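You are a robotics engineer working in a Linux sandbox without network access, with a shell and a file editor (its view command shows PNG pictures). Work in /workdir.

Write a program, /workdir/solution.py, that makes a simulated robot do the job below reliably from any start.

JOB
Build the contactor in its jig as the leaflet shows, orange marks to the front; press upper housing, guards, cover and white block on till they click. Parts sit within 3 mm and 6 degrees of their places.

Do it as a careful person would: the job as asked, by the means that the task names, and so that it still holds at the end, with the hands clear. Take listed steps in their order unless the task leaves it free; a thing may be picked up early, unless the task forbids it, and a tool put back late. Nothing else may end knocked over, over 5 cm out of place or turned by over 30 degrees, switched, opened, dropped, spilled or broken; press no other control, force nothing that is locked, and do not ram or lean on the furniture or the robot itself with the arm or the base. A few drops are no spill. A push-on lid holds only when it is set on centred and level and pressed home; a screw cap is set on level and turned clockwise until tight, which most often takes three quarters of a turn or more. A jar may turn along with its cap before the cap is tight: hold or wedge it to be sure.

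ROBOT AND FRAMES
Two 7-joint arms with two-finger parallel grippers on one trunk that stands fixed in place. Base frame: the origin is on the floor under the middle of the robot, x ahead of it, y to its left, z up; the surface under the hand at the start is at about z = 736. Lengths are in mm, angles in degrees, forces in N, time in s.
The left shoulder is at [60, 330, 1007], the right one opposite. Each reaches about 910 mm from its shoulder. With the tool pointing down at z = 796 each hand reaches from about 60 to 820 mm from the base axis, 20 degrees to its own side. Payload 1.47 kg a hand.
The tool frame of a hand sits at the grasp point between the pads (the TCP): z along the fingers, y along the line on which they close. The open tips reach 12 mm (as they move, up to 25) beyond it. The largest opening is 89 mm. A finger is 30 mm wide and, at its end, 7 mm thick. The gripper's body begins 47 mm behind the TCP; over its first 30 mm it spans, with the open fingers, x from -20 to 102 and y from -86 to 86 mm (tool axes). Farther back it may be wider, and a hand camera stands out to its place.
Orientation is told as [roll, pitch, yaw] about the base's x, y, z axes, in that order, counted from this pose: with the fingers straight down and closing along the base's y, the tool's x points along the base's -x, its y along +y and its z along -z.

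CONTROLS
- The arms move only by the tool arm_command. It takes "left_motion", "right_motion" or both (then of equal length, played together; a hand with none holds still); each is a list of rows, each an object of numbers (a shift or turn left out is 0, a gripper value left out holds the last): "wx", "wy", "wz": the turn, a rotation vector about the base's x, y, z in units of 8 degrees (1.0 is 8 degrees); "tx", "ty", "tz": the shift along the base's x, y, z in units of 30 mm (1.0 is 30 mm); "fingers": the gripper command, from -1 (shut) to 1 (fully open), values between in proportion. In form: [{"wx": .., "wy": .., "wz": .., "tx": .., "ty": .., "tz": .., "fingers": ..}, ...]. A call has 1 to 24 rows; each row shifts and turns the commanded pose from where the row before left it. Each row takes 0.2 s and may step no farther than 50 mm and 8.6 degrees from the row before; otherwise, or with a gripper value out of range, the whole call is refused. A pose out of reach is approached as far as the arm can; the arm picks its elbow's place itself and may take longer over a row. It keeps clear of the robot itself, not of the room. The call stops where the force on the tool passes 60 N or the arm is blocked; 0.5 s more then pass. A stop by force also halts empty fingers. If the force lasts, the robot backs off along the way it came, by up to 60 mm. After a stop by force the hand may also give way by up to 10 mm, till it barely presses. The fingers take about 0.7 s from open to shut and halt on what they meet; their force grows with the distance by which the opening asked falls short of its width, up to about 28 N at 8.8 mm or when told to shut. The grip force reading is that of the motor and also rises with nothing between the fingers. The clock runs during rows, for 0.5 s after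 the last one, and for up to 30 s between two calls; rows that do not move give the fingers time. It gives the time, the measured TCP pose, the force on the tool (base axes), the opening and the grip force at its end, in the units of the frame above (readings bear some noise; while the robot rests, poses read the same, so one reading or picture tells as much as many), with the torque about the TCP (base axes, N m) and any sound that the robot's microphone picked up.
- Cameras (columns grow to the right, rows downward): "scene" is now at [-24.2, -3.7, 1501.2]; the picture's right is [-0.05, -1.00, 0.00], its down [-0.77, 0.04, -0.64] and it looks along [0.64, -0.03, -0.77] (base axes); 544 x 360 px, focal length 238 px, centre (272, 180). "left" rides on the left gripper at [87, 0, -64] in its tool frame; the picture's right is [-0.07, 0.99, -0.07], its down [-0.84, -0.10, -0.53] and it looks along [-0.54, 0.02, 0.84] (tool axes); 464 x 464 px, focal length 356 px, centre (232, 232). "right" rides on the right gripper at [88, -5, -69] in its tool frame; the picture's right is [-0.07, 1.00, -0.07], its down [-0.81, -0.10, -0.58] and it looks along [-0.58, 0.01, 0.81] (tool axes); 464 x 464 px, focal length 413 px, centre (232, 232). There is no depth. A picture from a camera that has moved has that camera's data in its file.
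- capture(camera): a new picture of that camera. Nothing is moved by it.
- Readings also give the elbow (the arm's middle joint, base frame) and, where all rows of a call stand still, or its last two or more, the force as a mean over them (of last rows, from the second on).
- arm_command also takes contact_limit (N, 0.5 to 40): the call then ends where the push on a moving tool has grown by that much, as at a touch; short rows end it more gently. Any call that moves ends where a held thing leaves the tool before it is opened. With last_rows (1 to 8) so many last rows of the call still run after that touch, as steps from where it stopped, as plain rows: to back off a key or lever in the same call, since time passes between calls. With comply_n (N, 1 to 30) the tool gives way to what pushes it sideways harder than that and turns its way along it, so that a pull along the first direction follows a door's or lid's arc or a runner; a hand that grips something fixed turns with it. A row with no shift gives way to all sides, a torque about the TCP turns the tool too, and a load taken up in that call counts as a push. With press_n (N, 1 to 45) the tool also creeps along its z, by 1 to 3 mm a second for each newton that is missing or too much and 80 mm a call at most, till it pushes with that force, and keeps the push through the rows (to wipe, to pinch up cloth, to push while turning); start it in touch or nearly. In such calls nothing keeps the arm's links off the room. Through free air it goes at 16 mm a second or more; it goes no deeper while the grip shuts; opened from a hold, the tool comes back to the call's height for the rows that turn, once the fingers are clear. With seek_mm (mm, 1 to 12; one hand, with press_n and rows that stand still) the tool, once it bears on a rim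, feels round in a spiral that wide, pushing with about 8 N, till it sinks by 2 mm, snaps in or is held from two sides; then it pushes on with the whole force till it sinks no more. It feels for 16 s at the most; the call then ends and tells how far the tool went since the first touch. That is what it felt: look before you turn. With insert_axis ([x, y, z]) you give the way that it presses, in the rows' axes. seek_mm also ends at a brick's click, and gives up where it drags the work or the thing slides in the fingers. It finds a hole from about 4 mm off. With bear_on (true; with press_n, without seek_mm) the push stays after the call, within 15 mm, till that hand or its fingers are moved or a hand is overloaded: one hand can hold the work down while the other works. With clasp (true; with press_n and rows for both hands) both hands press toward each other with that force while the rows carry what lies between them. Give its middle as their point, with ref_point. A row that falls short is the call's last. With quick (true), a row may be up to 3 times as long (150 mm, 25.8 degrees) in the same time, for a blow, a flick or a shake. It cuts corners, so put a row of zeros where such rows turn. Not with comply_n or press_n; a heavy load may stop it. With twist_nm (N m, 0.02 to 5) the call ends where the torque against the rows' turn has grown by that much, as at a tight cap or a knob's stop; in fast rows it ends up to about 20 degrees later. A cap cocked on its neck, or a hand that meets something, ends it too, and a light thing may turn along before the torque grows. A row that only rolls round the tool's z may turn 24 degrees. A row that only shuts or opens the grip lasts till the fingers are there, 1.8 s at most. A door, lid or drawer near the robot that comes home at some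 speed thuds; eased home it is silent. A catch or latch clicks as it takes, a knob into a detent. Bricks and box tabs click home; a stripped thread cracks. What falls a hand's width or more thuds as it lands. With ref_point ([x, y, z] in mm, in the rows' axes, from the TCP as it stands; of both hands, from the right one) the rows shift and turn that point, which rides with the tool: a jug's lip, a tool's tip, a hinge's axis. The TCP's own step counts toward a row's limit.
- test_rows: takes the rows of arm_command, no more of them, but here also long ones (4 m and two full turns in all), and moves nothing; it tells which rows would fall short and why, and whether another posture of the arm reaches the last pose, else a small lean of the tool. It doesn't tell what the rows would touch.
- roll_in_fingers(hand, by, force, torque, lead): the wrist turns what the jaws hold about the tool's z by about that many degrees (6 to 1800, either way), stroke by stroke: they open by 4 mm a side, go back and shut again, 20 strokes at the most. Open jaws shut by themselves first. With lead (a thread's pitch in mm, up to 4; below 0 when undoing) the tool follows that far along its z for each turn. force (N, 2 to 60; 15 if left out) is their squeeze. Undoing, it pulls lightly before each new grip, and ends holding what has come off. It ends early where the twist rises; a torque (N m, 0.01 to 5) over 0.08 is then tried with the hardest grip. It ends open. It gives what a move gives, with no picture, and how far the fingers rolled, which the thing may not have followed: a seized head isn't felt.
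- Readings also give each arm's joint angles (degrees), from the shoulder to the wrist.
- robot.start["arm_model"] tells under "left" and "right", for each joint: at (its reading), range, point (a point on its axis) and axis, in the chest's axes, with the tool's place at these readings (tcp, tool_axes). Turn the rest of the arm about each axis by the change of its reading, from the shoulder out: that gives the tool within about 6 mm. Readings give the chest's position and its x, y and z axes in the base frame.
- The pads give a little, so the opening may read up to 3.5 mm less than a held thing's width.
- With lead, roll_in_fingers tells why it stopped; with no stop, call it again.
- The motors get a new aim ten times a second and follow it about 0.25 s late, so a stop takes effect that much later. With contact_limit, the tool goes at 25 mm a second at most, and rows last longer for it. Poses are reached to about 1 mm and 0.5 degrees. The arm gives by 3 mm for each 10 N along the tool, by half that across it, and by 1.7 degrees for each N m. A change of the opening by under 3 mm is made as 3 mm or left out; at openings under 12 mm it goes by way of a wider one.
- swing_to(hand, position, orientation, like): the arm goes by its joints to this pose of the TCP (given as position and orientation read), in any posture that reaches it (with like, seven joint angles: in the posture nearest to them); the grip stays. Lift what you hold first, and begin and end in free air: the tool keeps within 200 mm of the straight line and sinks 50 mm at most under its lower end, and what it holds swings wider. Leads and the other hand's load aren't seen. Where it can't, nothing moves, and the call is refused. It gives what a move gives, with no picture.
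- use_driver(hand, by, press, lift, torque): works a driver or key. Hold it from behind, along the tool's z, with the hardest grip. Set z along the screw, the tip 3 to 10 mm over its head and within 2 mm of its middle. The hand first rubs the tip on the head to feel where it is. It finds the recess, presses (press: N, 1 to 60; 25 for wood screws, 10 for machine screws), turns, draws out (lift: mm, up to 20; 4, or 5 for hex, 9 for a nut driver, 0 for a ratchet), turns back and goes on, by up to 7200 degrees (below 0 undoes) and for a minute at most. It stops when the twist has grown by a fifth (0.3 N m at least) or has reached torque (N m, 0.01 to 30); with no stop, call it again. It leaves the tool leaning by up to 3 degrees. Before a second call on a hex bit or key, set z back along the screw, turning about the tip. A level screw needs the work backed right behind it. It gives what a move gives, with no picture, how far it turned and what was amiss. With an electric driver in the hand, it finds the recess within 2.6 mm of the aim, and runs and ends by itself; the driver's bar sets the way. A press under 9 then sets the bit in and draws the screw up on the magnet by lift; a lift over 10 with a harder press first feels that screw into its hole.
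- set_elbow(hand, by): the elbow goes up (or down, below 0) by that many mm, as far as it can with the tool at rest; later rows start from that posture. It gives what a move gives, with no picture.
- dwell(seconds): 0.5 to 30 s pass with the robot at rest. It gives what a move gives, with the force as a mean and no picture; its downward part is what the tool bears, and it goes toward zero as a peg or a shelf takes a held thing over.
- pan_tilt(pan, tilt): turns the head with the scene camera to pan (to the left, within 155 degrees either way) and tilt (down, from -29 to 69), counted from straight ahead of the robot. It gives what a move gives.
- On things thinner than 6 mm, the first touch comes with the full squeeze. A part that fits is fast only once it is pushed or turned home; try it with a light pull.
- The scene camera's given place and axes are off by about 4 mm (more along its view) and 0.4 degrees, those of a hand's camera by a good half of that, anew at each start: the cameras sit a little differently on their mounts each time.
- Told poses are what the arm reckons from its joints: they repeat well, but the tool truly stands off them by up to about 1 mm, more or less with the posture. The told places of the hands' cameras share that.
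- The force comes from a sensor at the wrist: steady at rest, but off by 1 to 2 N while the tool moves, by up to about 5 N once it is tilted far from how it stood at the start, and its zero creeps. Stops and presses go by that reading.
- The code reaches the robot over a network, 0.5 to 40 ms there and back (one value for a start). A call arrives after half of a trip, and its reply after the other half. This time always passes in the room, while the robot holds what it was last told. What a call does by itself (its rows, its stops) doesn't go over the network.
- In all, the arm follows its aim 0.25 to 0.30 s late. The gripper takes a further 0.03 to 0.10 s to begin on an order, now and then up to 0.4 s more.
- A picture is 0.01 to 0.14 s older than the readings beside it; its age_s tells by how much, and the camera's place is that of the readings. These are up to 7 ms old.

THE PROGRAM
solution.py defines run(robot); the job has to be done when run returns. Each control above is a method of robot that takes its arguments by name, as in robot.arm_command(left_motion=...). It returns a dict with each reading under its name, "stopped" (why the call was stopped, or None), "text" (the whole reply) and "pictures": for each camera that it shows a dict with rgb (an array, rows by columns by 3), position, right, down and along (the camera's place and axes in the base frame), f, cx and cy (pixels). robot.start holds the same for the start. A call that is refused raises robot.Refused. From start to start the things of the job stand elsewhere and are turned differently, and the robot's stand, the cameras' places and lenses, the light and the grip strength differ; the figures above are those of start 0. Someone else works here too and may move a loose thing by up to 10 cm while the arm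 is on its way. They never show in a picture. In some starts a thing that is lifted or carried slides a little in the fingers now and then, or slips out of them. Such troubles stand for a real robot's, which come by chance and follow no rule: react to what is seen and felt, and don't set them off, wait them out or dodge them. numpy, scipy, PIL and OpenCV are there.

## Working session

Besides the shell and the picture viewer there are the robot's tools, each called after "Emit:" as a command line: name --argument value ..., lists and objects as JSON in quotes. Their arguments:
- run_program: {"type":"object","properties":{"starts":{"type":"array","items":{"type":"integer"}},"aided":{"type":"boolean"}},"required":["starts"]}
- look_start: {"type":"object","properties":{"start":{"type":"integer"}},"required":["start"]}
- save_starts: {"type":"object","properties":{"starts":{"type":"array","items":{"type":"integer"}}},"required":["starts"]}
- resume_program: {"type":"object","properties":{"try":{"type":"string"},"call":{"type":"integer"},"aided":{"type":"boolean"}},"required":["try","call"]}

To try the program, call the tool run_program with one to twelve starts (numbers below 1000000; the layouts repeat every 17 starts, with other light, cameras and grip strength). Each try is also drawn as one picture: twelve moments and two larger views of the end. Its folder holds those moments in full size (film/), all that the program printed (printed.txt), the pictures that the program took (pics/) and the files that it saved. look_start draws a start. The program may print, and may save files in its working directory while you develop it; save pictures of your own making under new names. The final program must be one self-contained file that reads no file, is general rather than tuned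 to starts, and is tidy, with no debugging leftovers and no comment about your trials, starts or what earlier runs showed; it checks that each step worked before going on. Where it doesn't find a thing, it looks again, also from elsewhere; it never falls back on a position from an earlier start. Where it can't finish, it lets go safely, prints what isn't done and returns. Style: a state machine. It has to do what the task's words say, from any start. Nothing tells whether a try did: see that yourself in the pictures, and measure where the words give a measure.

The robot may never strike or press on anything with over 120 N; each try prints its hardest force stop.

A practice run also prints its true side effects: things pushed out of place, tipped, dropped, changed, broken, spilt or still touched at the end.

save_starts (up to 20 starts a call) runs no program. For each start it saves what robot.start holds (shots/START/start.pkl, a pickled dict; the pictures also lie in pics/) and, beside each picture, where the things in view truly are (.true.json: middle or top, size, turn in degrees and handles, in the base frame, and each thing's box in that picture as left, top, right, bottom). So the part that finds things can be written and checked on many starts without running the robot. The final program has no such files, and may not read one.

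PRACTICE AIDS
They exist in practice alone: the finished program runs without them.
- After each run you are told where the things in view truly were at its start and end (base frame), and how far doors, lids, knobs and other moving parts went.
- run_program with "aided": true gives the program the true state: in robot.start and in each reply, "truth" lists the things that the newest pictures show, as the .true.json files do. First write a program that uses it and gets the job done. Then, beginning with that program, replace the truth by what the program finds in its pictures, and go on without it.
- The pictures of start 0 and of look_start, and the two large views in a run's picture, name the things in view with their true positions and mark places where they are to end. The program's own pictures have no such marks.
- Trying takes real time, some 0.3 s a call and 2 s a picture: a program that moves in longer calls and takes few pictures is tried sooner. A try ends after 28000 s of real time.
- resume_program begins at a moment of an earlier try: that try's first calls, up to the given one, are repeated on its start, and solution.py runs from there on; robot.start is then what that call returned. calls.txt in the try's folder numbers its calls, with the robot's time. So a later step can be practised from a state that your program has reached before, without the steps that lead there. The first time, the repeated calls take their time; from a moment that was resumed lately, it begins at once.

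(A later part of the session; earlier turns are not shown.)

```bash
cd /workdir && wc -l src/*.py && cat src/f_job.py
```

```text
  205 src/a_geometry.py
  151 src/b_parts.py
  436 src/c_vision.py
  209 src/d_arm.py
  182 src/e_plan.py
  641 src/f_job.py
 1824 total


# ---------------------------------------------------------------- what is where

SEEN, SURE = 0.3, 0.55
TIPPINGS = [Z * 0, X * 90, Y * 90, X * 180, X * -90, Y * -90]


class Bench:
    """What the robot knows of the bench. Parts are loose, built in, or lost (then with their last known pose)."""

    def __init__(self):
        self.scale = 0.97
        self.jig, self.trays = None, []
        self.loose, self.built, self.lost = [], [], []

    @property
    def step(self):
        return STEPS[len(self.built)]

    @property
    def things(self):
        return [self.jig, *self.trays, *self.loose, *self.built] if self.jig else []

    def others(self, body):
        return [thing for thing in self.things if thing is not body]

    def surroundings(self, but=None):
        return Surroundings([Body(TABLE, pose(Z * (self.floor - FLOOR))), *self.others(but)])

    @property
    def floor(self):
        """The height on which the parts stand in their trays."""
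        return self.jig.pose[2, 3] + FLOOR - PLATE * self.scale

    @property
    def top(self):
        return max(body.corners[:, 2].max() for body in [self.jig, *self.built])

    @property
    def guide(self):
        return next(body for body in [self.jig, *self.built] if body.shape is self.step.guide)

    @property
    def seat(self):
        x, y, _ = self.guide.point((*self.step.place[:2], self.guide.shape.high[2]))
        return upright(x, y, self.jig.point(self.step.place)[2], yaw_of(self.guide.pose))

    def seat_for(self, where):
        """The seat, turned the way that is nearest to a pose of the part."""
        twist = yaw_of(where) - yaw_of(self.seat)
        whole_periods = twist if self.step.part.shape is SPRING else twist - wrap(twist, self.step.part.period)
        return self.seat @ upright(0, 0, 0, whole_periods)

    def is_seated(self, body):
        seated = body.copy(self.seat_for(body.pose))
        miss, angle = body.middle - seated.middle, length(turn_of((inverse(seated.pose) @ body.pose)[:3, :3]))
        LOG('seated?', miss, angle)  #dev
        return (body.shape is self.step.part.shape and length(miss[:2]) < 2.4 and angle < 5
                and -4.5 < miss[2] < 2.6 + bool(self.step.part.press))

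    def is_in_the_way(self, body):
        points = apply(inverse(self.jig.pose), body.point(body.shape.points))
        return (abs(points[:, :2]) < LOWER.high[:2] + 10).all(1).any()

    def neighbours(self, bodies):
        """The other loose parts that stand so near to the bodies that they may be in the hand's way."""
        def is_near(other, body):
            return length(other.point(other.shape.points) - body.middle).min() < body.shape.radius + 35

        return [other for other in self.loose if other not in bodies and any(is_near(other, body) for body in bodies)]

    def seats(self, body):
        if body.shape is not self.step.part.shape:
            return []
        return [Target(0, where, self.top + 14 - where[2, 3]) for where in same_poses(self.step.part, self.seat)]

    def stopovers(self, body):
        """Poses on the freest spot of each tray: the nearer to upright, and its top toward the robot, the cheaper."""
        points, targets = self.surroundings(body).points[:, :2], []
        tippings = TIPPINGS + [axis * angle for axis in (X, Y) for angle in both(10) if body.shape is not SPRING]
        for tray in self.trays:
            spots = tray.point([(x, y, 0) for x in range(-80, 81, 10) for y in range(-60, 61, 10)])
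            spot = max(spots, key=lambda spot: min(70, length(points - spot[:2]).min()) - spot[0] / 10)
            room, distance = min(70, length(points - spot[:2]).min()), length((spot - body.middle)[:2])
            for tipping in tippings if room > body.shape.high[:2].max() else []:
                can_be_undone = any(abs(hold.axis @ tipping) == length(tipping) for hold in PARTS[body.shape].holds)
                cost = length(tipping) * (0.5 - room / 420) + 20 * (not can_be_undone) + distance / 100
                for where in spun(resting(body, tipping), 360, 30):
                    as_it_was = distance < 40 and where[:3, 2] @ body.pose[:3, 2] > 0.9
                    targets.append(Target(cost + 15 * as_it_was + 3 * (where[0, 2] + length(where[:2, 2])),
                                          pose(spot) @ where, 25, self.floor))
        return targets

    def lose(self, body):
        for group in (self.loose, self.built):
            if body in group:
                group.remove(body)
        self.lost.append(body)

    def take_stock(self, views):
        """Counts as lost each part that should show in the pictures and does not."""
        def is_gone(body):
            return exposure(views, body, self.things) > 0.55 and agreement(views, body, self.things) < 0.15

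        for body in filter(is_gone, list(self.loose)):
            LOG.body('GONE', body)  #dev
            self.lose(body)
        while self.built and is_gone(self.built[-1]):
            LOG.body('GONE built', self.built[-1])  #dev
            self.lose(self.built[-1])

    def grounded(self, places):
        """The places, let down on the table, the trays or the jig."""
        places[:, 2] = self.floor - FLOOR
        for thing in (*self.trays, self.jig):
            is_over = (abs(apply(inverse(thing.pose), places)) < thing.shape.high * self.scale)[:, :2].all(1)
            places[is_over, 2] = thing.pose[2, 3]
        return places

    def clearance(self, body):
        """How far the body is above the table, the trays or the jig."""
        return (body.corners - self.grounded(body.corners))[:, 2].min()

    def settled(self, body):
        """The body, laid on its face if it is about there. Of a spring's like poses, the one with its y level."""
        if body.shape is SPRING:
            axis = body.pose[:3, 2] * np.copysign(1, body.pose[2, 2])
            across = unit(np.cross(Z, axis) + 1e-6 * Y)
            axes = np.column_stack([np.cross(across, axis), across, axis])
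            body = body.copy(pose(body.middle - axis * SPRING.middle[2] * body.scale, axes))
        face = max(*body.pose[:3, :3].T, *-body.pose[:3, :3].T, key=lambda axis: axis[2])
        flat = body.copy(swing(body.middle, np.degrees(np.cross(face, Z))) @ body.pose)
        if gap(body, flat) < 2 and self.clearance(flat) < 2.5:
            return flat.copy(raised(flat.pose, -self.clearance(flat)))
        return body.copy(raised(body.pose, max(0, -self.clearance(body))))

    def recognise(self, views, guess):
        """Tells which way up and round a guessed part lies. Returns it, or None if it is not there."""
        fits = [best_fit(views, jostled(flip), (3, 3, 3, 8, 8, 8), self.things, enough=0.7) for flip in flipped(guess)]
        LOG('  flips', *('%.2f/%.0f/%.0f' % (s, evidence(views, b, self.things), self.clearance(b)) for s, b in fits))  #dev
        twins = [thing for thing in self.things if thing.shape is guess.shape]
        likely = [body for score, body in fits
                  if score > 0.4 and all(length(twin.middle - body.middle) > 6 for twin in twins)]
        weighed = [(evidence(views, body, self.things) * np.interp(self.clearance(body), (-8, -1.5), (0, 1)), body)
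                   for body in likely]
        weight, body = max(weighed, key=first, default=(0, None))
        if weight < 35:
            return None
        if PARTS[body.shape].period == 360:
            face_forward(views, body, self.things)
        LOG.body('IDENT', body)  #dev
        return self.settled(body)

    def guesses(self, views, body, centre):
        """Yields agreements and poses for a lost part: as it was, lying flat, leaning, or fallen on the work."""
        parts, supports = [*self.loose, *self.built], [self.jig, *self.trays]
        yield best_fit(views, jostled(body), (3, 3, 3, 5, 5, 5), self.things, enough=SURE)
        places, flat = self.grounded(grid(body.shape, centre, 150)), []
        for tipping, period in zip(TIPPINGS, (1, 180) if body.shape is SPRING else (180, 360, 360, 180)):
            flat.append(locate(views, body, spun(resting(body, tipping), period), places, parts, supports))
        flat.sort(key=first, reverse=True)
        yield from flat[:2]
        if flat[0][0] > 0.08:
            places = grid(body.shape, flat[0][1].middle + Z * 4, body.shape.radius / 2, 9)
            yield locate(views, body, tumbled(body), places, beneath=self.things, rise=10, tilt=15, count=20)
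        if length((centre - self.jig.middle)[:2]) < 90:
            height = (self.top - self.floor) / 2 + 10
            places = grid(body.shape, (*self.jig.middle[:2], self.floor + height + 10), 55, height)
            twins = [part for part in parts if part.shape is body.shape]
            yield locate(views, body, tumbled(body), places, twins, self.things, rise=10, tilt=15, count=20)


# ---------------------------------------------------------------- the job

HEAD_TURNS = [(0, 50), (0, 58), (12, 50), (-12, 50), (0, 42)]
BENCH_HEIGHT, FARTHEST = 740, 830
ASIDE, AHEAD = 38, 0
TRIAL_SHIFTS = [(0, 0), (2.5, 0), (-2.5, 0), (0, 2.5), (0, -2.5)]
PRESS_LOADS = (10, 20, 30, 38, 44, 48, 48)
MOST_TRIES = 14


class Stuck(Exception):
    """The job cannot go on."""


class Job:
    """The state machine. Each state is a method that returns the next state."""

    def __init__(self, robot):
        self.robot, self.bench = robot, Bench()
        self.arms = [Arm(robot, 'left'), Arm(robot, 'right')]
        self.head_turns = list(HEAD_TURNS)
        self.arm = self.body = self.held = self.plan = self.doubted = None
        self.surveyed = self.misses = 0
        self.tries = [0] * len(STEPS)

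    @property
    def clicked(self):
        """Whether as many clicks have been heard as are due with the present part."""
        due = sum(bool(step.part.press) for step in STEPS[:len(self.bench.built) + 1])
        return sum(arm.clicks for arm in self.arms) >= due

    @property
    def holding(self):
        return self.arm.opening > max(0, self.plan.grip.width - SQUEEZE) + 2.5

    def count_try(self, worth=1):
        self.tries[len(self.bench.built)] += worth
        if max(self.tries) > MOST_TRIES:
            raise Stuck(f'the {self.bench.step.part.name} does not go in')

    def use(self, arm):
        if self.arm not in (None, arm):
            self.rest(ASIDE)
        self.arm = arm

    def rest(self, outward):
        self.cross(self.arm.rest_pose(outward))
        self.arm.straighten(outward)

    def cross(self, goal, **options):
        """Moves the working hand to the goal, over what stands on the way. Returns why it stopped early, or None."""
        arm = self.arm
        line = np.linspace(arm.aim[:2, 3], goal[:2, 3], 40)
        margin = 105 + 2.5 * (180 - min(tilt_of(arm.aim), tilt_of(goal)))
        top = max((thing.corners[:, 2].max() for thing in self.bench.things
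                   if length(line - thing.middle[:2]).min() < thing.shape.radius + margin), default=0)
        load = np.vstack([body.corners for body in fingers_at(20) + fingers_at(70) + [self.held] * bool(self.held)])
        level = top + 12 - min((load @ tool[2, :3]).min() for tool in arm.path([goal]))
        corners = [arm.eased(raised(end, level - end[2, 3])) for end in (arm.aim, goal) if end[2, 3] < level]
        return arm.move(*corners, goal, **options)

    def travel(self, goal, **options):
        """The same, with a second go from a fresh posture if the joints run out. Returns whether the hand got there."""
        if self.cross(goal, **options) == OUT_OF_REACH:
            self.rest(AHEAD)
            self.cross(goal, **options)
        return self.arm.is_at(goal)

    def look_at(self, point, distance, winding, lean=0, opening=WIDEST):
        arm, surroundings = self.arm, self.bench.surroundings()
        if arm.is_twisted:
            self.rest(AHEAD)
        for more in range(0, 300, 20):
            tool = arm.viewpoint(point, distance + more, winding, lean)
            if not surroundings.crowding(raised(tool, -15), opening):
                break
        self.travel(tool, opening=opening, rest=2)
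        return arm.look()

    def look_round(self, point, distance=330, lean=0):
        windings = (50, 170, 290) if self.arm.winding(self.arm.aim) < 180 else (290, 170, 50)
        return [self.look_at(point, distance, winding, lean) for winding in windings]

    def make_plan(self, bodies):
        """Plans to take one of the bodies to its seat, or else to a stopover. Returns whether there is a way."""
        bench = self.bench
        for targets, limit in ((bench.seats, 16), (bench.stopovers, 140)):
            plans = [plan_transfer(self.arms, body, targets(body), bench.surroundings(body), limit) for body in bodies]
            options = [(plan.cost, plan, body) for plan, body in zip(plans, bodies) if plan]
            if options:
                _, self.plan, self.body = min(options, key=first)
                LOG('plan %.1f grip %.1f' % (self.plan.cost, self.plan.grip.cost), self.plan.arm.hand, self.plan.grip.width, self.plan.opening, 'Xyz'[abs(self.plan.grip.pose[:3, 1]).argmax()] + '%.0f>%.0f' % tuple(180 - tilt_of(p.pose @ self.plan.grip.pose) for p in (self.plan.body, self.plan.target)), self.plan.target.is_seat or 'STOPOVER%.0f' % tilt_of(self.plan.target.pose))  #dev
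                return True
        return False

    def lower(self, tool):
        """Lowers the held part toward a tool pose and lets the lead-ins guide it. Returns whether it got there."""
        arm, lead, goal = self.arm, self.bench.step.part.lead, tool
        arm.move(raised(tool, self.plan.target.lift), raised(tool, lead + 3), step=4, contact_limit=5)
        unloaded, level = arm.read('force'), tool[2, 3]
        for _ in range(4):
            arm.feel(raised(tool, -3), step=1.2)
            touch = arm.tool[2, 3]
            LOG('  lower', (arm.tool - tool)[:3, 3])  #dev
            if touch < level + 1 or not self.holding:
                break
            for load in (4, 7, 9, 9, 9):
                stopped = arm.bear(apply(arm.tool, self.held.pose[:3, 3]), unloaded + Z * load)
                if stopped or arm.tool[2, 3] < touch - 1.2:
                    break
            tool = pose((*arm.tool[:2, 3], level), tool[:3, :3])
            arm.move(raised(tool, arm.tool[2, 3] - level), loaded=True)
            if arm.tool[2, 3] > touch - 0.4:
                break
        miss = (arm.tool - goal)[:3, 3]
        return length(miss[:2]) < 6 and miss[2] < max(min(3, lead / 2), lead - 12)

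    def release(self, where, play):
        self.arm.set_opening(self.plan.grip.width + play)
        self.body, self.held = Body(self.held.shape, where, self.bench.scale), None
        self.bench.loose.append(self.body)
        self.arm.move(raised(self.arm.aim, 30), step=10)

    def identify(self, guess):
        """Looks at a guess from close by and from all sides. Returns the part as it lies, if it is there."""
< truncated lines 307-349 >
...view.cast for view in views], 0)
        gauge(views, jig)
        clear = face_forward(views, jig)
        LOG.keep('calibrate', views, [jig])  #dev
        LOG('jig', jig.pose[:3, 3], yaw_of(jig.pose), jig.scale * 100, agreement(views, jig), clear, arm.lens[:3, 3])  #dev
        if agreement(views, jig) < 0.65 or clear < 0.3:
            return self.look_over_bench
        if self.surveyed:
            arm.match((jig.pose - bench.jig.pose)[:3, 3])
            bench.jig.scale = bench.scale = (bench.scale + jig.scale) / 2
        else:
            bench.jig, bench.scale = jig, jig.scale
        return self.survey

    def survey(self):
        """Finds the parts on the next tray."""
        bench, found = self.bench, []
        tray = bench.trays[self.surveyed]
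        tray.pose[2, 3], tray.scale = bench.floor, bench.scale
        views = self.look_round(tray.point(Z * 15))
        fit(views, [(tray, tray.pose, (20, 20, 0, 0, 0, 5))], blur=12)
        for part in sorted(TRAY_PARTS[tray.shape.colour], key=lambda part: -part.shape.radius):
            unseen = Body(part.shape, tray.pose, bench.scale)
            score, body = locate(views, unseen, spun(period=180 if part.period > 90 else 1),
                                 grid(part.shape, tray.pose[:3, 3], 170), found, rise=0.7)
            if body: LOG.body('survey %.2f' % score, body)  #dev
            if score < SEEN:
                bench.lose(unseen)
                continue
            if part.period == 360:
                face_forward(views, body, [tray, *found])
            found.append(body)
        if len(found) < len(TRAY_PARTS[tray.shape.colour]) / 2:
            return self.look_over_bench
        measure_tray(views, tray, found)
        LOG.keep('survey', views, [tray, *found])  #dev
        bench.loose += found
        self.surveyed += 1
        return self.calibrate if self.surveyed < len(bench.trays) else self.choose

    def choose(self):
        """Picks the next part of the leaflet, or one that has fallen in its way, and the arm that takes it."""
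        bench = self.bench
        if len(bench.built) == len(STEPS):
            return self.finish
        LOG('=====', len(bench.built), bench.step.part.name, self.tries[len(bench.built)])  #dev
        if bench.lost:
            return self.find
        self.count_try()
        strays = [body for body in bench.loose if bench.is_in_the_way(body)]
        if len(strays) == 1 and bench.is_seated(strays[0]):
            self.body = strays[0]
            return self.inspect
        due = strays or [body for body in bench.loose if body.shape is bench.step.part.shape]
        if not (self.make_plan(due) or self.make_plan(bench.neighbours(due))):
            raise Stuck(f'the {PARTS[due[0].shape].name} cannot be gripped where it lies')
        self.use(self.plan.arm)
        return self.approach

    def approach(self):
        """Measures the part from close by."""
        arm, body, others = self.arm, self.body, self.bench.others(self.body)
        winding = arm.winding(self.plan.body.pose @ self.plan.grip.pose)
        crosswise = [w for w in (winding - 90, winding + 90) if 25 < w < 335]
        aside = min(crosswise, key=lambda w: abs(w - arm.winding(arm.aim)))
        views = [self.look_at(body.middle, 205, w) for w in (aside, winding)]
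        tilt = 3 * (abs(body.pose[2, :3]).max() < 0.99999)
        play = 4, 4, 0.7 + tilt, tilt, tilt, 4
        score, seen = best_fit(views, jostled(body, angle=0), play, others, enough=SURE - 0.1)
        LOG.body('close %.2f' % score, seen)  #dev
        LOG.keep('close', views, [seen], others)  #dev
        if score < SEEN:
            self.bench.lose(body)
            return self.choose
        body.pose = raised(seen.pose, max(0, -0.5 - self.bench.clearance(seen)))
        if PARTS[body.shape].period == 360 and face_forward(views, body, others) < 0.2:
            face_forward(self.look_round(body.middle, 205), body, others)
        return self.grasp if self.make_plan([body]) and self.plan.arm is arm else self.choose

    def grasp(self):
        """Makes sure that the part is still there, takes it and lifts it off."""
        arm, plan, body, bench = self.arm, self.plan, self.plan.body, self.bench
        tool = body.pose @ plan.grip.pose
        height = body.corners[:, 2].max() + 5 - lowest_finger(tool, plan.grip.width)
        above = pose(height * unit(Z - tool[2, 1] * tool[:3, 1])) @ tool
        if not self.travel(arm.eased(raised(above, max(0, arm.aim[2, 3] - above[2, 3] - 20))), opening=plan.opening):
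            arm.failures.append(tool)
            return self.choose
        if arm.move(above, step=5, contact_limit=5):
            return self.back_out
        view, seen = arm.look(), body.copy()
        fit([view], [(seen, pose(body.middle), (2, 2, 0, 0, 0, 2))], blur=3)
        LOG('hover %.2f' % agreement([view], seen), seen.middle - body.middle, (inverse(above) @ arm.tool)[:3, 3])  #dev
        LOG.keep('hover', [view], [seen])  #dev
        seems_moved = agreement([view], seen, bench.others(self.body)) < 0.2 or gap(seen, body) > 4
        if seems_moved and self.body is not self.doubted:
            self.doubted = self.body
            return self.approach
        arm.feel(tool, step=2.5)
        where = inverse(arm.tool) @ body.pose
        LOG('grasp', (inverse(tool) @ arm.tool)[:3, 3])  #dev
        if not arm.is_at(raised(tool, np.clip((arm.tool - tool)[2, 3], 0, max(0, plan.grip.depth - 9)))):
            return self.back_out
        arm.set_opening(plan.grip.width - SQUEEZE)
        LOG('grip', arm.opening - plan.grip.width)  #dev
        if abs(arm.opening - plan.grip.width) > 2.5:
            return self.back_out
        bench.loose.remove(self.body)
        self.held = Body(body.shape, where, bench.scale, riding=True)
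        self.held.pose = pose(Y * (self.held.copy(inverse(plan.grip.pose)).middle - self.held.middle)) @ where
        self.misses = 0
        arm.move(raised(above, 15), step=10, rest=0)
        return self.carry

    def back_out(self):
        """Gives up a grasp that met something else than expected."""
        self.arm.failures.append(self.plan.body.pose @ self.plan.grip.pose)
        self.arm.set_opening(self.plan.opening)
        self.arm.move(raised(self.arm.aim, 40), step=10)
        self.bench.lose(self.body)
        return self.choose

    def carry(self):
        target = self.plan.target
        goal = raised(target.pose @ inverse(self.held.pose), target.lift)
        LOG.sabotage('carry', goal)  #dev
        arrived = self.holding and self.travel(goal, step=30, rest=2)
        if not self.holding:
            return self.dropped
        if not arrived:
            self.count_try(3)
            return self.take_back
        return self.align

    def align(self):
        """Measures the part in the fingers, where it may have slid, and its guide below in one picture."""
        arm, held, bench = self.arm, self.held, self.bench
        view = arm.look()
        score, seen = best_fit([view], [held], (3, 0.5, 0.4, 1, 4, 1))
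        LOG('align %.2f' % score, (seen.pose - held.pose)[:3, 3], turn_of((seen.pose @ inverse(held.pose))[:3, :3]))  #dev
        LOG.keep('align', [view], [seen, bench.guide], bench.built, prior=held.pose, guide=bench.guide.pose)  #dev
        if held.shape is not SPRING:
            slides = [held.copy(pose(-arm.tool[2, :3] * drop) @ swing(Z * 15, Y * angle) @ held.pose)
                      for angle in (0, 7, -7, 15, -15) for drop in (0, 3, 6, 9)]
            slid_score, slid = best_fit([view], slides, (3, 1, 3, 3, 5, 2), enough=0.7)
            if slid_score > max(score + 0.15, 0.45):
                LOG('SLID %.2f' % slid_score, slid.middle - held.middle, turn_of((slid.pose @ inverse(held.pose))[:3, :3]))  #dev
                held.pose = slid.pose
            elif score < 0.2 and self.plan.target.is_seat:
                return self.take_back
            else:
                held.pose = blend(held.pose, seen.pose, max(0, score))
        LOG.body('held', held.copy(arm.tool @ held.pose))  #dev
        if not self.plan.target.is_seat:
            return self.set_down
        guide = bench.guide
        score, seen = best_fit([view], [guide], (2, 2, 0.3, 0, 0, 2), [held, *bench.others(guide)])
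        LOG('guide %.2f' % score, (inverse(guide.pose) @ seen.pose)[:3, 3])  #dev
        guide.pose = blend(guide.pose, seen.pose, np.clip(1.3 * score, 0, 1))
        return self.insert

    def insert(self):
        """Lowers the part into its seat, and lets go only once it is down."""
        arm, held = self.arm, self.held
        seat = self.bench.seat_for(arm.tool @ held.pose)
        tool = seat @ inverse(held.pose)
        tool = LOG.spoil(tool)  #dev
        is_down = self.lower(pose(turn(Z * heading_of(tool))[:, :2] @ TRIAL_SHIFTS[self.misses]) @ tool)
        if not self.holding:
            return self.dropped
        if not is_down:
            self.misses += 1
            arm.move(raised(arm.aim, self.bench.step.part.lead), step=5)
            return self.carry if self.misses < len(TRIAL_SHIFTS) else self.take_back
        LOG('insert', self.misses, (inverse(seat) @ arm.tool @ held.pose)[:3, 3])  #dev
        self.release(seat, 5)
        return self.inspect

    def inspect(self):
        """Checks in two pictures that the part sits in its seat."""
        arm, body, bench = self.arm, self.body, self.bench
        winding = arm.winding(arm.aim)
        views = [self.look_at(body.middle, 205, w) for w in (winding, winding + np.copysign(90, 180 - winding))]
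        score, seen = best_fit(views, jostled(body), (3, 3, 3, 3, 3, 3), bench.others(body), enough=SURE - 0.1)
        if PARTS[body.shape].period == 360:
            face_forward(views, seen, bench.others(body))
        LOG.body('built %.2f' % score, seen)  #dev
        LOG.keep('inspect', views, [seen], bench.others(body))  #dev
        if score < SEEN:
            bench.lose(body)
            return self.choose
        body.pose = seen.pose
        if not bench.is_seated(body):
            return self.choose
        if not self.clicked:
            return self.press
        bench.loose.remove(body)
        bench.built.append(body)
        return self.choose

    def press(self):
        """Presses the part straight down, harder and harder, until it clicks."""
        body, press = self.body, self.bench.step.part.press
        if not press:
            raise Stuck('a part that had clicked home has come loose')
        self.count_try(2)
        arm, tool = plan_press(self.arms, body, self.arm)
        self.use(arm)
        if not self.travel(raised(tool, 22), opening=press.opening * body.scale, rest=3):
            return self.inspect
        unloaded = arm.read('force')
        arm.feel(raised(tool, -5), limit=3)
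        LOG('top', (arm.tool - tool)[:3, 3])  #dev
        if length((arm.tool - tool)[:3, 3]) < 4.5:
            for load in PRESS_LOADS:
                if arm.bear(body.point(Z * press.height), unloaded + Z * load, firmly=True) or self.clicked:
                    break
            arm.bear(body.point(Z * press.height), unloaded, firmly=True)
        LOG('top after', (arm.tool - tool)[:3, 3], 'clicked', self.clicked)  #dev
        for _ in range(2):
            arm.move(raised(tool, 22), step=8)
        return self.inspect

    def take_back(self):
        """Sends the held part back to a tray, to be gripped anew."""
        self.arm.failures.append(self.plan.target.pose @ self.plan.grip.pose)
        grip = self.plan.grip._replace(pose=inverse(self.held.pose))
        target = plan_setting(self.arm, grip, self.bench.stopovers(self.plan.body), self.bench.surroundings(), 140)[1]
        self.plan = self.plan._replace(target=target or Target(0, self.plan.body.pose, 25, self.bench.floor))
        LOG('TAKE BACK', bool(target))  #dev
        return self.carry

    def set_down(self):
        where = self.plan.target.pose
        tool = where @ inverse(self.held.pose)
        self.arm.move(raised(tool, 20), contact_limit=5)
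        self.arm.feel(raised(tool, -6), limit=3)
        LOG('set down', (self.arm.tool - tool)[:3, 3])  #dev
        self.release(where, 14)
        self.bench.lose(self.body)
        return self.choose

    def dropped(self):
        bench, where = self.bench, self.arm.tool @ self.held.pose
        LOG('DROPPED', where[:3, 3], self.arm.opening)  #dev
        where[2, 3] = bench.seat[2, 3] if length((where - bench.seat)[:2, 3]) < 10 else bench.floor
        bench.lose(Body(self.held.shape, where, bench.scale))
        self.held = None
        self.arm.move(self.arm.eased(raised(self.arm.aim, 40)), step=10)
        return self.choose

    def find(self):
        """Looks for a lost part where it was last known, then farther off."""
        bench = self.bench
        body = bench.lost[0]
        last = np.array([*body.middle[:2], bench.floor + 15])
        ring = [last + turn(Z * angle) @ X * 230 for angle in range(0, 360, 60)]
        visited = []
        near = sorted((thing.middle for thing in (bench.jig, *bench.trays)), key=lambda place: length(place - last))
        for centre in [last, *near, *ring]:
            if any(length(centre - other) < 60 for other in visited) or centre[0] > FARTHEST:
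                continue
            visited.append(centre)
            self.use(min(self.arms, key=lambda arm: length(centre - arm.shoulder) - 60 * (arm is self.arm)))
            views = self.look_round(centre)
            bench.take_stock(views)
            LOG.keep('find', views, [body], bench.things, centre=centre, built=len(bench.built))  #dev
            for score, guess in bench.guesses(views, body, centre):
                if guess: LOG.body('  guess %.2f' % score, guess)  #dev
                found = score > 0.22 and self.identify(guess)
                if found:
                    bench.lost.remove(body)
                    bench.loose.append(found)
                    return self.choose
        raise Stuck(f'the {PARTS[body.shape].name} is nowhere to be seen')

    def give_up(self):
        """Lays down what the hand holds and tells what is left to do."""
        print('Not built in:', ', '.join(step.part.name for step in STEPS[len(self.bench.built):]))
        if self.held:
            self.take_back()
            self.travel(raised(self.plan.target.pose @ inverse(self.held.pose), self.plan.target.lift), step=30)
            self.set_down()
        return self.finish

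    def finish(self):
        self.use(None)


def run(robot):
    robot = LOG.wrap(robot)  #dev
    job = Job(robot)
    LOG.job = job  #dev
    state, fallback = job.clear_view, job.give_up
    while state:
        try:
            state = state()
        except (Stuck, robot.Refused) as trouble:
            print('The job cannot go on:', trouble)
            LOG('STUCK', trouble)  #dev
            state, fallback = fallback, None
```

```bash
cd /workdir && cat src/c_vision.py
```

```text
# ---------------------------------------------------------------- seeing

class Body:
    """A shape at a pose: in the base frame, or in the tool's frame if it rides with the hand."""

    def __init__(self, shape, where, scale=1.0, riding=False):
        self.shape, self.pose, self.scale, self.riding = shape, where, scale, riding

    def copy(self, where=None):
        return Body(self.shape, self.pose if where is None else where, self.scale, self.riding)

    def point(self, nominal):
        return apply(self.pose, np.asarray(nominal) * self.scale)

    @property
    def middle(self):
        return self.point(self.shape.middle)

    @property
    def corners(self):
        return self.point(self.shape.ends.reshape(-1, 3))

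    def distance(self, points):
        """How near the nearest of some points comes, if that is under 10 mm."""
        points = apply(inverse(self.pose), points) / self.scale
        near = ((points > self.shape.low - 10) & (points < self.shape.high + 10)).all(1)
        return min(10, self.shape.distance(points[near]).min()) if near.any() else 10


class Relief:
    """The edges of a picture."""

    def __init__(self, picture):
        self.picture, self.fields = picture, {}

    def nearest(self, pixels, normals, blur):
        """How far along each normal there is an edge, and how surely."""
        span = np.ceil(2.5 * blur + 1)
        steps = np.arange(-span, span + 0.1, 0.5)
        profile = 0
        for aside in (-1.5, 0, 1.5):
            line = (pixels + aside * normals[:, ::-1] * (-1, 1))[:, None] + steps[:, None] * normals[:, None]
            profile += cv2.remap(self.picture, line.astype(np.float32), None, cv2.INTER_CUBIC,
                                 borderMode=cv2.BORDER_REPLICATE) / 3
        slope = np.sqrt(((profile[:, 2:] - profile[:, :-2]) ** 2).mean(2))
        before, here, after = slope[:, :-2], slope[:, 1:-1], slope[:, 2:]
        peak = (here > before) & (here >= after)
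        offsets = steps[2:-2] + peak * 0.25 * (before - after) / np.minimum(before - 2 * here + after, -1e-6)
        pull = peak * here ** 2 / (here ** 2 + 16) * np.exp(-0.5 * (offsets / blur) ** 2)
        return (pull * offsets).sum(1) / (pull.sum(1) + 1e-9), pull.sum(1)

    def field(self, blur):
        """For each pixel a complex number: the edge strength round it, at twice the angle of the edge's normal."""
        blur = 1.25 ** round(np.log(blur) / np.log(1.25))
        if blur not in self.fields:
            down, right = np.gradient(self.picture, axis=(0, 1))
            squared = ((right + 1j * down) ** 2).mean(2)
            squared /= abs(squared) + (2 + self.picture.mean(2) / 40) ** 2
            real, imaginary = (cv2.GaussianBlur(part, (0, 0), blur) for part in (squared.real, squared.imag))
            self.fields[blur] = (real + 1j * imaginary) * np.float32(np.hypot(1, blur / 2))
        return self.fields[blur]


def tones_of(rgb):
    red, green, blue = np.moveaxis(np.log(rgb + 4), -1, 0)
    return np.stack([red - green, blue - green, (red + green + blue) / 3], -1)


class View:
    """A picture and the camera that took it."""

    def __init__(self, picture, arm=None):
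        axes = np.column_stack([picture['right'], picture['down'], picture['along']])
        position = np.subtract(picture['position'], arm.offset if arm else 0)
        self.told = pose(position, Rotation.from_matrix(axes).as_matrix())
        self.focal = picture['f']
        self.centre = np.array([picture['cx'], picture['cy']]) - 0.5
        self.rgb = cv2.GaussianBlur(picture['rgb'].astype(np.float32), (0, 0), 0.7)
        self.arm = arm
        self.tool = self.told @ inverse(arm.mount) if arm else None
        self.fingers = arm.fingers() if arm else []
        self.slack = np.zeros(3)
        self.reliefs, self.likenesses = {}, {}

    @property
    def camera(self):
        return pose(self.slack) @ self.told @ self.arm.lens if self.arm else self.told

    @cached_property
    def cast(self):
        """The colour cast, judged by the brightest things that are not overexposed."""
        pixels = self.rgb[self.rgb.max(2) < 248]
        return np.median(tones_of(pixels[pixels.min(1) >= np.percentile(pixels.min(1), 96)]), 0)[:2]

    @cached_property
    def tones(self):
        cast = self.arm.cast if self.arm and self.arm.cast is not None else self.cast
        tones = tones_of(self.rgb) - np.float32([*cast, np.log(self.rgb.mean() + 4)])
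        overexposed = (self.rgb.max(2) > 249) & (self.rgb.min(2) > 215)
        tones[overexposed, :2] = 0
        return tones

    @cached_property
    def roughness(self):
        """From 0 to 1, how much the picture varies in all directions round each pixel, as on the turns of a spring."""
        down, right = np.gradient(self.tones[..., 2])
        squared = (right + 1j * down) ** 2
        layers = abs(squared), squared.real, squared.imag
        total, real, imaginary = (cv2.GaussianBlur(layer, (0, 0), 2) for layer in layers)
        return np.clip((total - np.hypot(real, imaginary)) / 0.042 ** 2, 0, 1)

    def likeness(self, colour):
        if colour not in self.likenesses:
            excess = (self.tones - np.clip(self.tones, *np.float32(COLOURS[colour]))) / np.float32([0.05, 0.05, 0.2])
            self.likenesses[colour] = np.exp(-(excess ** 2).sum(2)) * (self.roughness if colour == 'wire' else 1)
        return self.likenesses[colour]

    def relief(self, shape):
        """Edges to compare the shape with. For a spring, the gaps between its turns are filled in."""
        ribbed = shape.colour == 'wire'
        if ribbed not in self.reliefs:
            disc = cv2.getStructuringElement(cv2.MORPH_ELLIPSE, (5, 5))
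            layers = [cv2.morphologyEx(self.rgb[..., :2], way, disc) for way in (cv2.MORPH_OPEN, cv2.MORPH_CLOSE)]
            self.reliefs[ribbed] = Relief(cv2.GaussianBlur(np.dstack(layers), (0, 0), 0.7) if ribbed else self.rgb)
        return self.reliefs[ribbed]

    def frame_of(self, body):
        """The body's pose in the camera's frame."""
        return inverse(self.arm.mount @ self.arm.lens if body.riding else self.camera) @ body.pose

    def pixels(self, points):
        """Where points of the camera's frame show."""
        return points[..., :2] / np.maximum(points[..., 2:], 1) * self.focal + self.centre

    def cells(self, points):
        """The same as indices into the flattened picture; points outside of it land on its border."""
        pixels = np.clip(self.pixels(points) + 0.5, 0, 2 * self.centre).astype(int)
        return pixels[..., 1] * self.rgb.shape[1] + pixels[..., 0]

    def open_pixels(self, known, beneath=()):
        """A mask without the fingers, the known bodies, and the edges of the bodies beneath."""
        mask, lines = np.zeros((2, *self.rgb.shape[:2]), np.float32)
        mask[2:-2, 2:-2] = 1
        for body in [*known, *self.fingers]:
            corners = apply(self.frame_of(body), body.shape.ends.reshape(-1, 3) * body.scale)
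            cv2.fillConvexPoly(mask, cv2.convexHull(self.pixels(corners).clip(-9000, 9000).round().astype(np.int32)), 0)
        for body in beneath:
            index = self.edges_of(body, beneath)[0]
            for along in np.linspace(-2.5, 2.5, 7):
                points = body.shape.points[index] + along * body.shape.tangents[index]
                lines.flat[self.cells(apply(self.frame_of(body), points * body.scale))] = 1
        return mask * (1 - cv2.dilate(lines, np.ones((5, 5))))

    def shows(self, points, hiding, but=None):
        """Which points of the camera's frame lie in the picture with nothing in front of them."""
        shown = (abs(self.pixels(points) - self.centre) < self.centre - 4).all(1)
        rays = unit(points)
        for body in [*hiding, *self.fingers]:
            frame = self.frame_of(body)
            middle = apply(frame, body.shape.middle * body.scale)
            near = np.flatnonzero(shown & (length(np.cross(rays, middle)) < body.shape.radius))
            if body is not but and len(near):
                back = inverse(frame)
                depth = body.shape.cast(back[:3, 3] / body.scale, apply(back, points[near]) / body.scale, faces=False)
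                shown[near] = depth * body.scale > length(points[near]) - 1
        return shown

    def project(self, body, index):
        """Some edge samples of the body: their places in the camera's frame, and their normals in the picture."""
        frame = self.frame_of(body)
        points = apply(frame, body.shape.points[index] * body.scale)
        along = self.pixels(points + 0.1 * body.shape.tangents[index] @ frame[:3, :3].T) - self.pixels(points)
        return points, unit(along)[:, ::-1] * (-1, 1)

    def eye_of(self, body):
        return inverse(self.frame_of(body))[:3, 3] / body.scale

    def edges_of(self, body, hiding):
        index, weight = body.shape.visible_edges(self.eye_of(body))
        shown = self.shows(self.project(body, index)[0], hiding, body)
        if body.shape is FINGER:
            shown &= (weight == 1) & (body.shape.points[index, 2] < 20) & (body.shape.points[index, 1] < 7.1)
        return index[shown], weight[shown]

    def colours_of(self, body, hiding, count=36):
        """For sight lines that meet the body: the colour due there, and how well the picture has it."""
        points, colours = body.shape.visible_faces(self.eye_of(body), count)
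        points = apply(self.frame_of(body), points * body.scale)
        shown = self.shows(points, hiding, body)
        cells = self.cells(points[shown])
        return colours[shown], np.array([self.likeness(c).flat[cell] for c, cell in zip(colours[shown], cells)])


def compare(views, body, hiding):
    """The shares of the body's edges and of its colours that the pictures bear out, and how much edge is due."""
    edges, colours = np.array([0, 5.0]), np.array([0, 20.0])
    for view in views:
        index, weight = view.edges_of(body, hiding)
        points, normals = view.project(body, index)
        response = view.relief(body.shape).field(0.8).flat[view.cells(points)] * (normals @ (1, -1j)) ** 2
        edges += weight @ np.clip(2 * response.real, -1, 1), weight.sum()
        likeness = view.colours_of(body, hiding)[1]
        colours += likeness.sum(), len(likeness)
    return edges[0] / edges[1], colours[0] / colours[1], edges[1]


def agreement(views, body, hiding=()):
    """How well the pictures bear out the body, from 0 to 1."""
    edges, colours, _ = compare(views, body, hiding)
    return edges * colours


def evidence(views, body, hiding=()):
    """To choose among poses with one outline: each edge that shows counts for a pose, each missing one against."""
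    edges, colours, amount = compare(views, body, hiding)
    return (edges - 0.4) * colours * amount


def scores(views, masks, body, shifts):
    """A rough agreement for the body at each of many shifts in the base frame."""
    shape = body.shape
    some = np.linspace(0, len(shape.points) - 1, min(len(shape.points), 300)).astype(int)
    edges, colours = np.zeros((2, 2, len(shifts)))
    for view, mask in zip(views, masks):
        moves = (shifts @ view.camera[:3, :3])[:, None]
        index, weight = shape.visible_edges(view.eye_of(body), some)
        points, normals = view.project(body, index)
        field = view.relief(shape).field(max(0.6, 0.55 * shape.grain * view.focal / length(view.eye_of(body))))
        cells = view.cells(points + moves)
        shown = mask.take(cells)
        edges += ((field.take(cells) * shown) @ (weight * (normals @ (1, -1j)) ** 2)).real, (shown + 0.3) @ weight
        points, due = shape.visible_faces(view.eye_of(body), 10)
        cells = view.cells(apply(view.frame_of(body), points * body.scale) + moves)
        for colour in set(due):
            shown = mask.take(cells[:, due == colour])
            colours += (view.likeness(colour).take(cells[:, due == colour]) * shown).sum(1), (shown + 0.3).sum(1)
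    return edges[0] / edges[1] * colours[0] / colours[1]


def search(views, masks, body, attitudes, places, count):
    """The likeliest poses of a body: each is one of the attitudes at one of the places."""
    middles, size = places + body.copy(attitudes[0]).middle, body.shape.radius
    coloured = edged = 0
    for view, mask in zip(views, masks):
        cells = view.cells(apply(inverse(view.camera), middles))
        width = int(size * view.focal / length(middles.mean(0) - view.camera[:3, 3])) * 2 + 1
        coloured += cv2.blur(view.likeness(body.shape.colour) * mask, (9, 9)).take(cells)
        is_edge = abs(view.relief(body.shape).field(0.8)) > 0.4
        edged += cv2.blur(is_edge * mask, (width, width)).take(cells) * width > 1.5
    places = places[(coloured > 0.08 * len(views)) & (edged > len(views) / 2)]
    tiles = places // (2 * max(50, size)) @ (1, 100, 0)
    results = []
    for tile, attitude in product(np.unique(tiles), attitudes):
        spots = places[tiles == tile]
        values = scores(views, masks, body.copy(pose(spots.mean(0)) @ attitude), spots - spots.mean(0))
        results.append((values.max(), body.copy(pose(spots[values.argmax()]) @ attitude)))
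    best = []
    for _, candidate in sorted(results, key=first, reverse=True):
        if len(best) < count and all(gap(candidate, other) > 5 * body.shape.grain for other in best):
            best.append(candidate)
    return best


def gap(body, other):
    """How far the same shape's corners are apart in two poses."""
    return length(body.corners - other.corners).max()


def moved_by(step):
    return pose(step[:3], turn(step[3:]))


def fit(views, loose, hiding=(), blur=4.0, calibrate=False, scale_play=0.0):
    """Moves bodies until their edges lie on those of the pictures.

    loose lists (body, frame, play): the body may shift along and turn about the frame's axes by about play (mm,
    degrees). With calibrate, the hand camera's seat on its bracket is refined too, with the fingers as a gauge.
    """
    bodies = [body for body, _, _ in loose]
    hiding = [*bodies, *(body for body in hiding if body not in bodies)]
    first_slack = 6 * len(loose)
    play = np.concatenate([*(play for _, _, play in loose), [0.25 * (len(views) > 1)] * 3 * len(views),
                           np.multiply((2.5, 2.5, 3.5, 0.4, 0.4, 0.4), calibrate), [scale_play]])
    stiffness = 1 / np.maximum(play, 1e-6) ** 2
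    state = np.concatenate([np.zeros(first_slack), *(view.slack for view in views), np.zeros(7)])
    before = [body.copy() for body in bodies]
    lens = views[0].arm.lens if calibrate else None
    blurs = [*np.geomspace(blur, 0.8, 4 + int(4 * np.log(blur / 0.8))), 0.8, 0.8]
    for count, blur in enumerate(blurs):
        if count in (0, len(blurs) // 2):
            sights = [(i, k, body, *view.edges_of(body, hiding)) for i, view in enumerate(views)
                      for k, body in enumerate(bodies + view.fingers * calibrate)]
        matrix, vector = np.diag(stiffness), -stiffness * state
        for i, k, body, index, weight in sights:
            if not len(index):
                continue
            view, frame = views[i], views[i].frame_of(body)
            points, normals = view.project(body, index)
            pixels = view.pixels(points)
            offset, sureness = view.relief(body.shape).nearest(pixels, normals, blur if k < len(loose) else blur ** 1.8)
            gain = np.column_stack([normals * view.focal, -(normals * (pixels - view.centre)).sum(1)]) / points[:, 2:]
            rows = np.zeros((len(index), len(state)))
            if k < len(loose):
                pivot = frame @ inverse(body.pose) @ loose[k][1]
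                lever = points - apply(pivot, state[6 * k:6 * k + 3])
                rows[:, 6 * k:6 * k + 3] = gain @ pivot[:3, :3]
                rows[:, 6 * k + 3:6 * k + 6] = np.radians(np.cross(lever, gain)) @ pivot[:3, :3]
                rows[:, -1] = (gain * (points - frame[:3, 3])).sum(1) / body.scale
            rows[:, first_slack + 3 * i:first_slack + 3 * i + 3] = -gain @ view.camera[:3, :3] * (not body.riding)
            rows[:, -7:-1] = -np.hstack([gain, np.radians(np.cross(points, gain))])
            trust = weight * sureness / (sureness + 0.3) / (8 * blur ** 2)
            matrix += rows.T @ (rows * trust[:, None])
            vector += rows.T @ (trust * offset)
        state += np.linalg.solve(matrix, vector)
        for k, (body, frame, _) in enumerate(loose):
            body.pose = frame @ moved_by(state[6 * k:6 * k + 6]) @ inverse(frame) @ before[k].pose
            body.scale = before[k].scale + state[-1]
        for i, view in enumerate(views):
            view.slack = state[first_slack + 3 * i:first_slack + 3 * i + 3].copy()
        if calibrate:
            views[0].arm.lens = lens @ moved_by(state[-7:-1])
    for view in views:
        view.slack = np.zeros(3)


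def best_fit(views, bodies, play, hiding=(), blur=4.0, enough=1.0):
    """Fits guesses at one body in turn until one agrees well enough. Returns the best agreement and its body."""
    best = -np.inf, -1, None
    for body in map(Body.copy, bodies):
        fit(views, [(body, pose(body.middle), play)], hiding, blur)
        edges, colours, amount = compare(views, body, hiding)
        best = max(best, (edges * colours * amount ** 0.5, edges * colours, body), key=first)
        if best[1] > enough:
            break
    return best[1:]


def locate(views, body, attitudes, places, known=(), beneath=(), rise=1.5, tilt=0, count=4):
    """Searches for a body. Returns its agreement and the body as it lies."""
    guesses = search(views, [view.open_pixels(known, beneath) for view in views], body, attitudes, places, count)
    guesses = [guess for guess in guesses if all(other.distance(guess.middle[None]) > 0 for other in known)]
    blur = max(1.5, 0.07 * body.shape.radius * views[0].focal / length(places.mean(0) - views[0].camera[:3, 3]))
    return best_fit(views, guesses, (10, 10, rise, tilt, tilt, 15), [*known, *beneath], blur)


def grid(shape, around, reach, height=0):
    """Places round a point, closely enough spaced to search for the shape."""
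    counts = [span // shape.grain for span in (reach, reach, height)]
    lines = [np.arange(-count, count + 1) * shape.grain for count in counts]
    return np.stack(np.meshgrid(*lines), -1).reshape(-1, 3) + around


def jostled(body, shift=3.5, angle=8):
    """The body as it is, then a little shifted and turned in all ways."""
    steps = [np.zeros(6), *(np.eye(6) * np.repeat([shift, angle], 3)), *(-np.eye(6) * np.repeat([shift, angle], 3))]
    frame = pose(body.middle, body.pose[:3, :3])
    return [body.copy(frame @ moved_by(step) @ inverse(frame) @ body.pose) for step in steps]


def flipped(body):
    """The body as it is, and turned about its middle in the ways that leave its outline much the same."""
    _, depth, height = body.shape.high - body.shape.low
    rolls, middle = range(0, 360, 90 if 0.75 < height / depth < 1.3 else 180), body.shape.middle * body.scale
    return [body.copy(body.pose @ swing(middle, X * roll) @ swing(middle, Z * yaw))
            for roll in rolls for yaw in range(0, PARTS[body.shape].period, 180)]


def spun(attitude=np.eye(4), period=180, step=7.5):
    """An attitude at all turns about the vertical."""
    return [upright(0, 0, 0, yaw) @ attitude for yaw in np.arange(0, period, step)]


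def resting(body, tipping):
    """The attitude of the body tipped by a rotation vector, with its middle over the origin and its foot at zero."""
    tipped = body.copy(pose(rotation=turn(tipping)))
    return pose((*-tipped.middle[:2], -tipped.corners[:, 2].min())) @ tipped.pose


def tumbled(body, step=18):
    """Attitudes of the body at all turns in space, with its middle at the origin."""
    rolls = np.arange(0, 180, step) if PARTS[body.shape].period > 90 else [0]
    return [pose(rotation=turn(Z * yaw) @ turn(X * tilt) @ turn(Z * roll)) @ pose(-body.shape.middle * body.scale)
            for tilt in range(0, 181, step) for roll in rolls
            for yaw in np.linspace(0, 360, int(360 * np.sin(np.radians(tilt)) / step) + 1, endpoint=False)]


def exposure(views, body, hiding):
    """The share of the body that the pictures should show."""
    return np.mean([len(view.colours_of(body, hiding, 12)[0]) / len(body.shape.visible_faces(view.eye_of(body), 12)[0])
                    for view in views])


def face_forward(views, body, hiding=()):
    """Turns the body by half a turn if its orange mark shows on the other side. Returns how clear that is."""
    sides = []
    for where in (body.pose, body.pose @ HALF_TURN):
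        marks = np.concatenate([likeness[due == 'orange'] for due, likeness in
                                (view.colours_of(body.copy(where), hiding, 80) for view in views)])
        sides.append(((marks - 0.3).sum() / (len(marks) + 30), where))
    body.pose = max(sides, key=first)[1]
    return abs(sides[0][0] - sides[1][0])


def sight_jig(view, jig, reach):
    """Searches one picture for the jig near its supposed pose. Returns its agreement and the jig as seen."""
    places = grid(JIG, jig.pose[:3, 3], reach)
    return locate([view], jig, [pose(rotation=jig.pose[:3, :3])], places, rise=20, count=2)


def gauge(views, jig):
    """Refines the jig's pose and size, and the seat of the camera, from pictures taken all round the jig."""
    for _ in range(2):
        for view in views:
            seen = sight_jig(view, jig, 30)[1]
            view.slack = (jig.pose - (seen or jig).pose)[:3, 3]
        for blur in (4.5, 1.5):
            fit(views, [(jig, jig.pose, (20, 20, 20, 0, 0, 10))], blur=blur, calibrate=True, scale_play=0.04)
        face_forward(views, jig)


def measure_tray(views, tray, parts):
    """Gives the tray the place and size at which the pictures have its four rims."""
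    masks, shifts, rims = [view.open_pixels(parts) for view in views], np.arange(-30, 30), []
    bar = Shape(block(tray.shape.colour, (3, 150), -FLOOR, RIM, (-1.5, 0)))
    for yaw, span in zip((0, 90, 180, 270), [*tray.shape.high[:2] * tray.scale] * 2):
        rim = Body(bar, tray.pose @ upright(0, 0, 0, yaw) @ pose(X * span), tray.scale)
        rough = shifts[scores(views, masks, rim, np.outer(shifts, rim.pose[:3, 0])).argmax()]
        rims.append(span + max(rough + np.arange(-2, 4, 0.5),
                               key=lambda shift: compare(views, rim.copy(rim.pose @ pose(X * shift)), parts)[0]))
    ahead, behind = np.reshape(rims, (2, 2))
    tray.pose = tray.pose @ pose((*(ahead - behind) / 2, 0))
    tray.shape = tray.shape.stretched((*(ahead + behind) / 2 / tray.scale / tray.shape.high[:2], 1))
    fit(views, [(tray, tray.pose, (1, 1, 0, 0, 0, 2))], parts, blur=2)
    tray.pose = max(tray.pose, tray.pose @ HALF_TURN, key=lambda where: evidence(views, tray.copy(where), parts))
```

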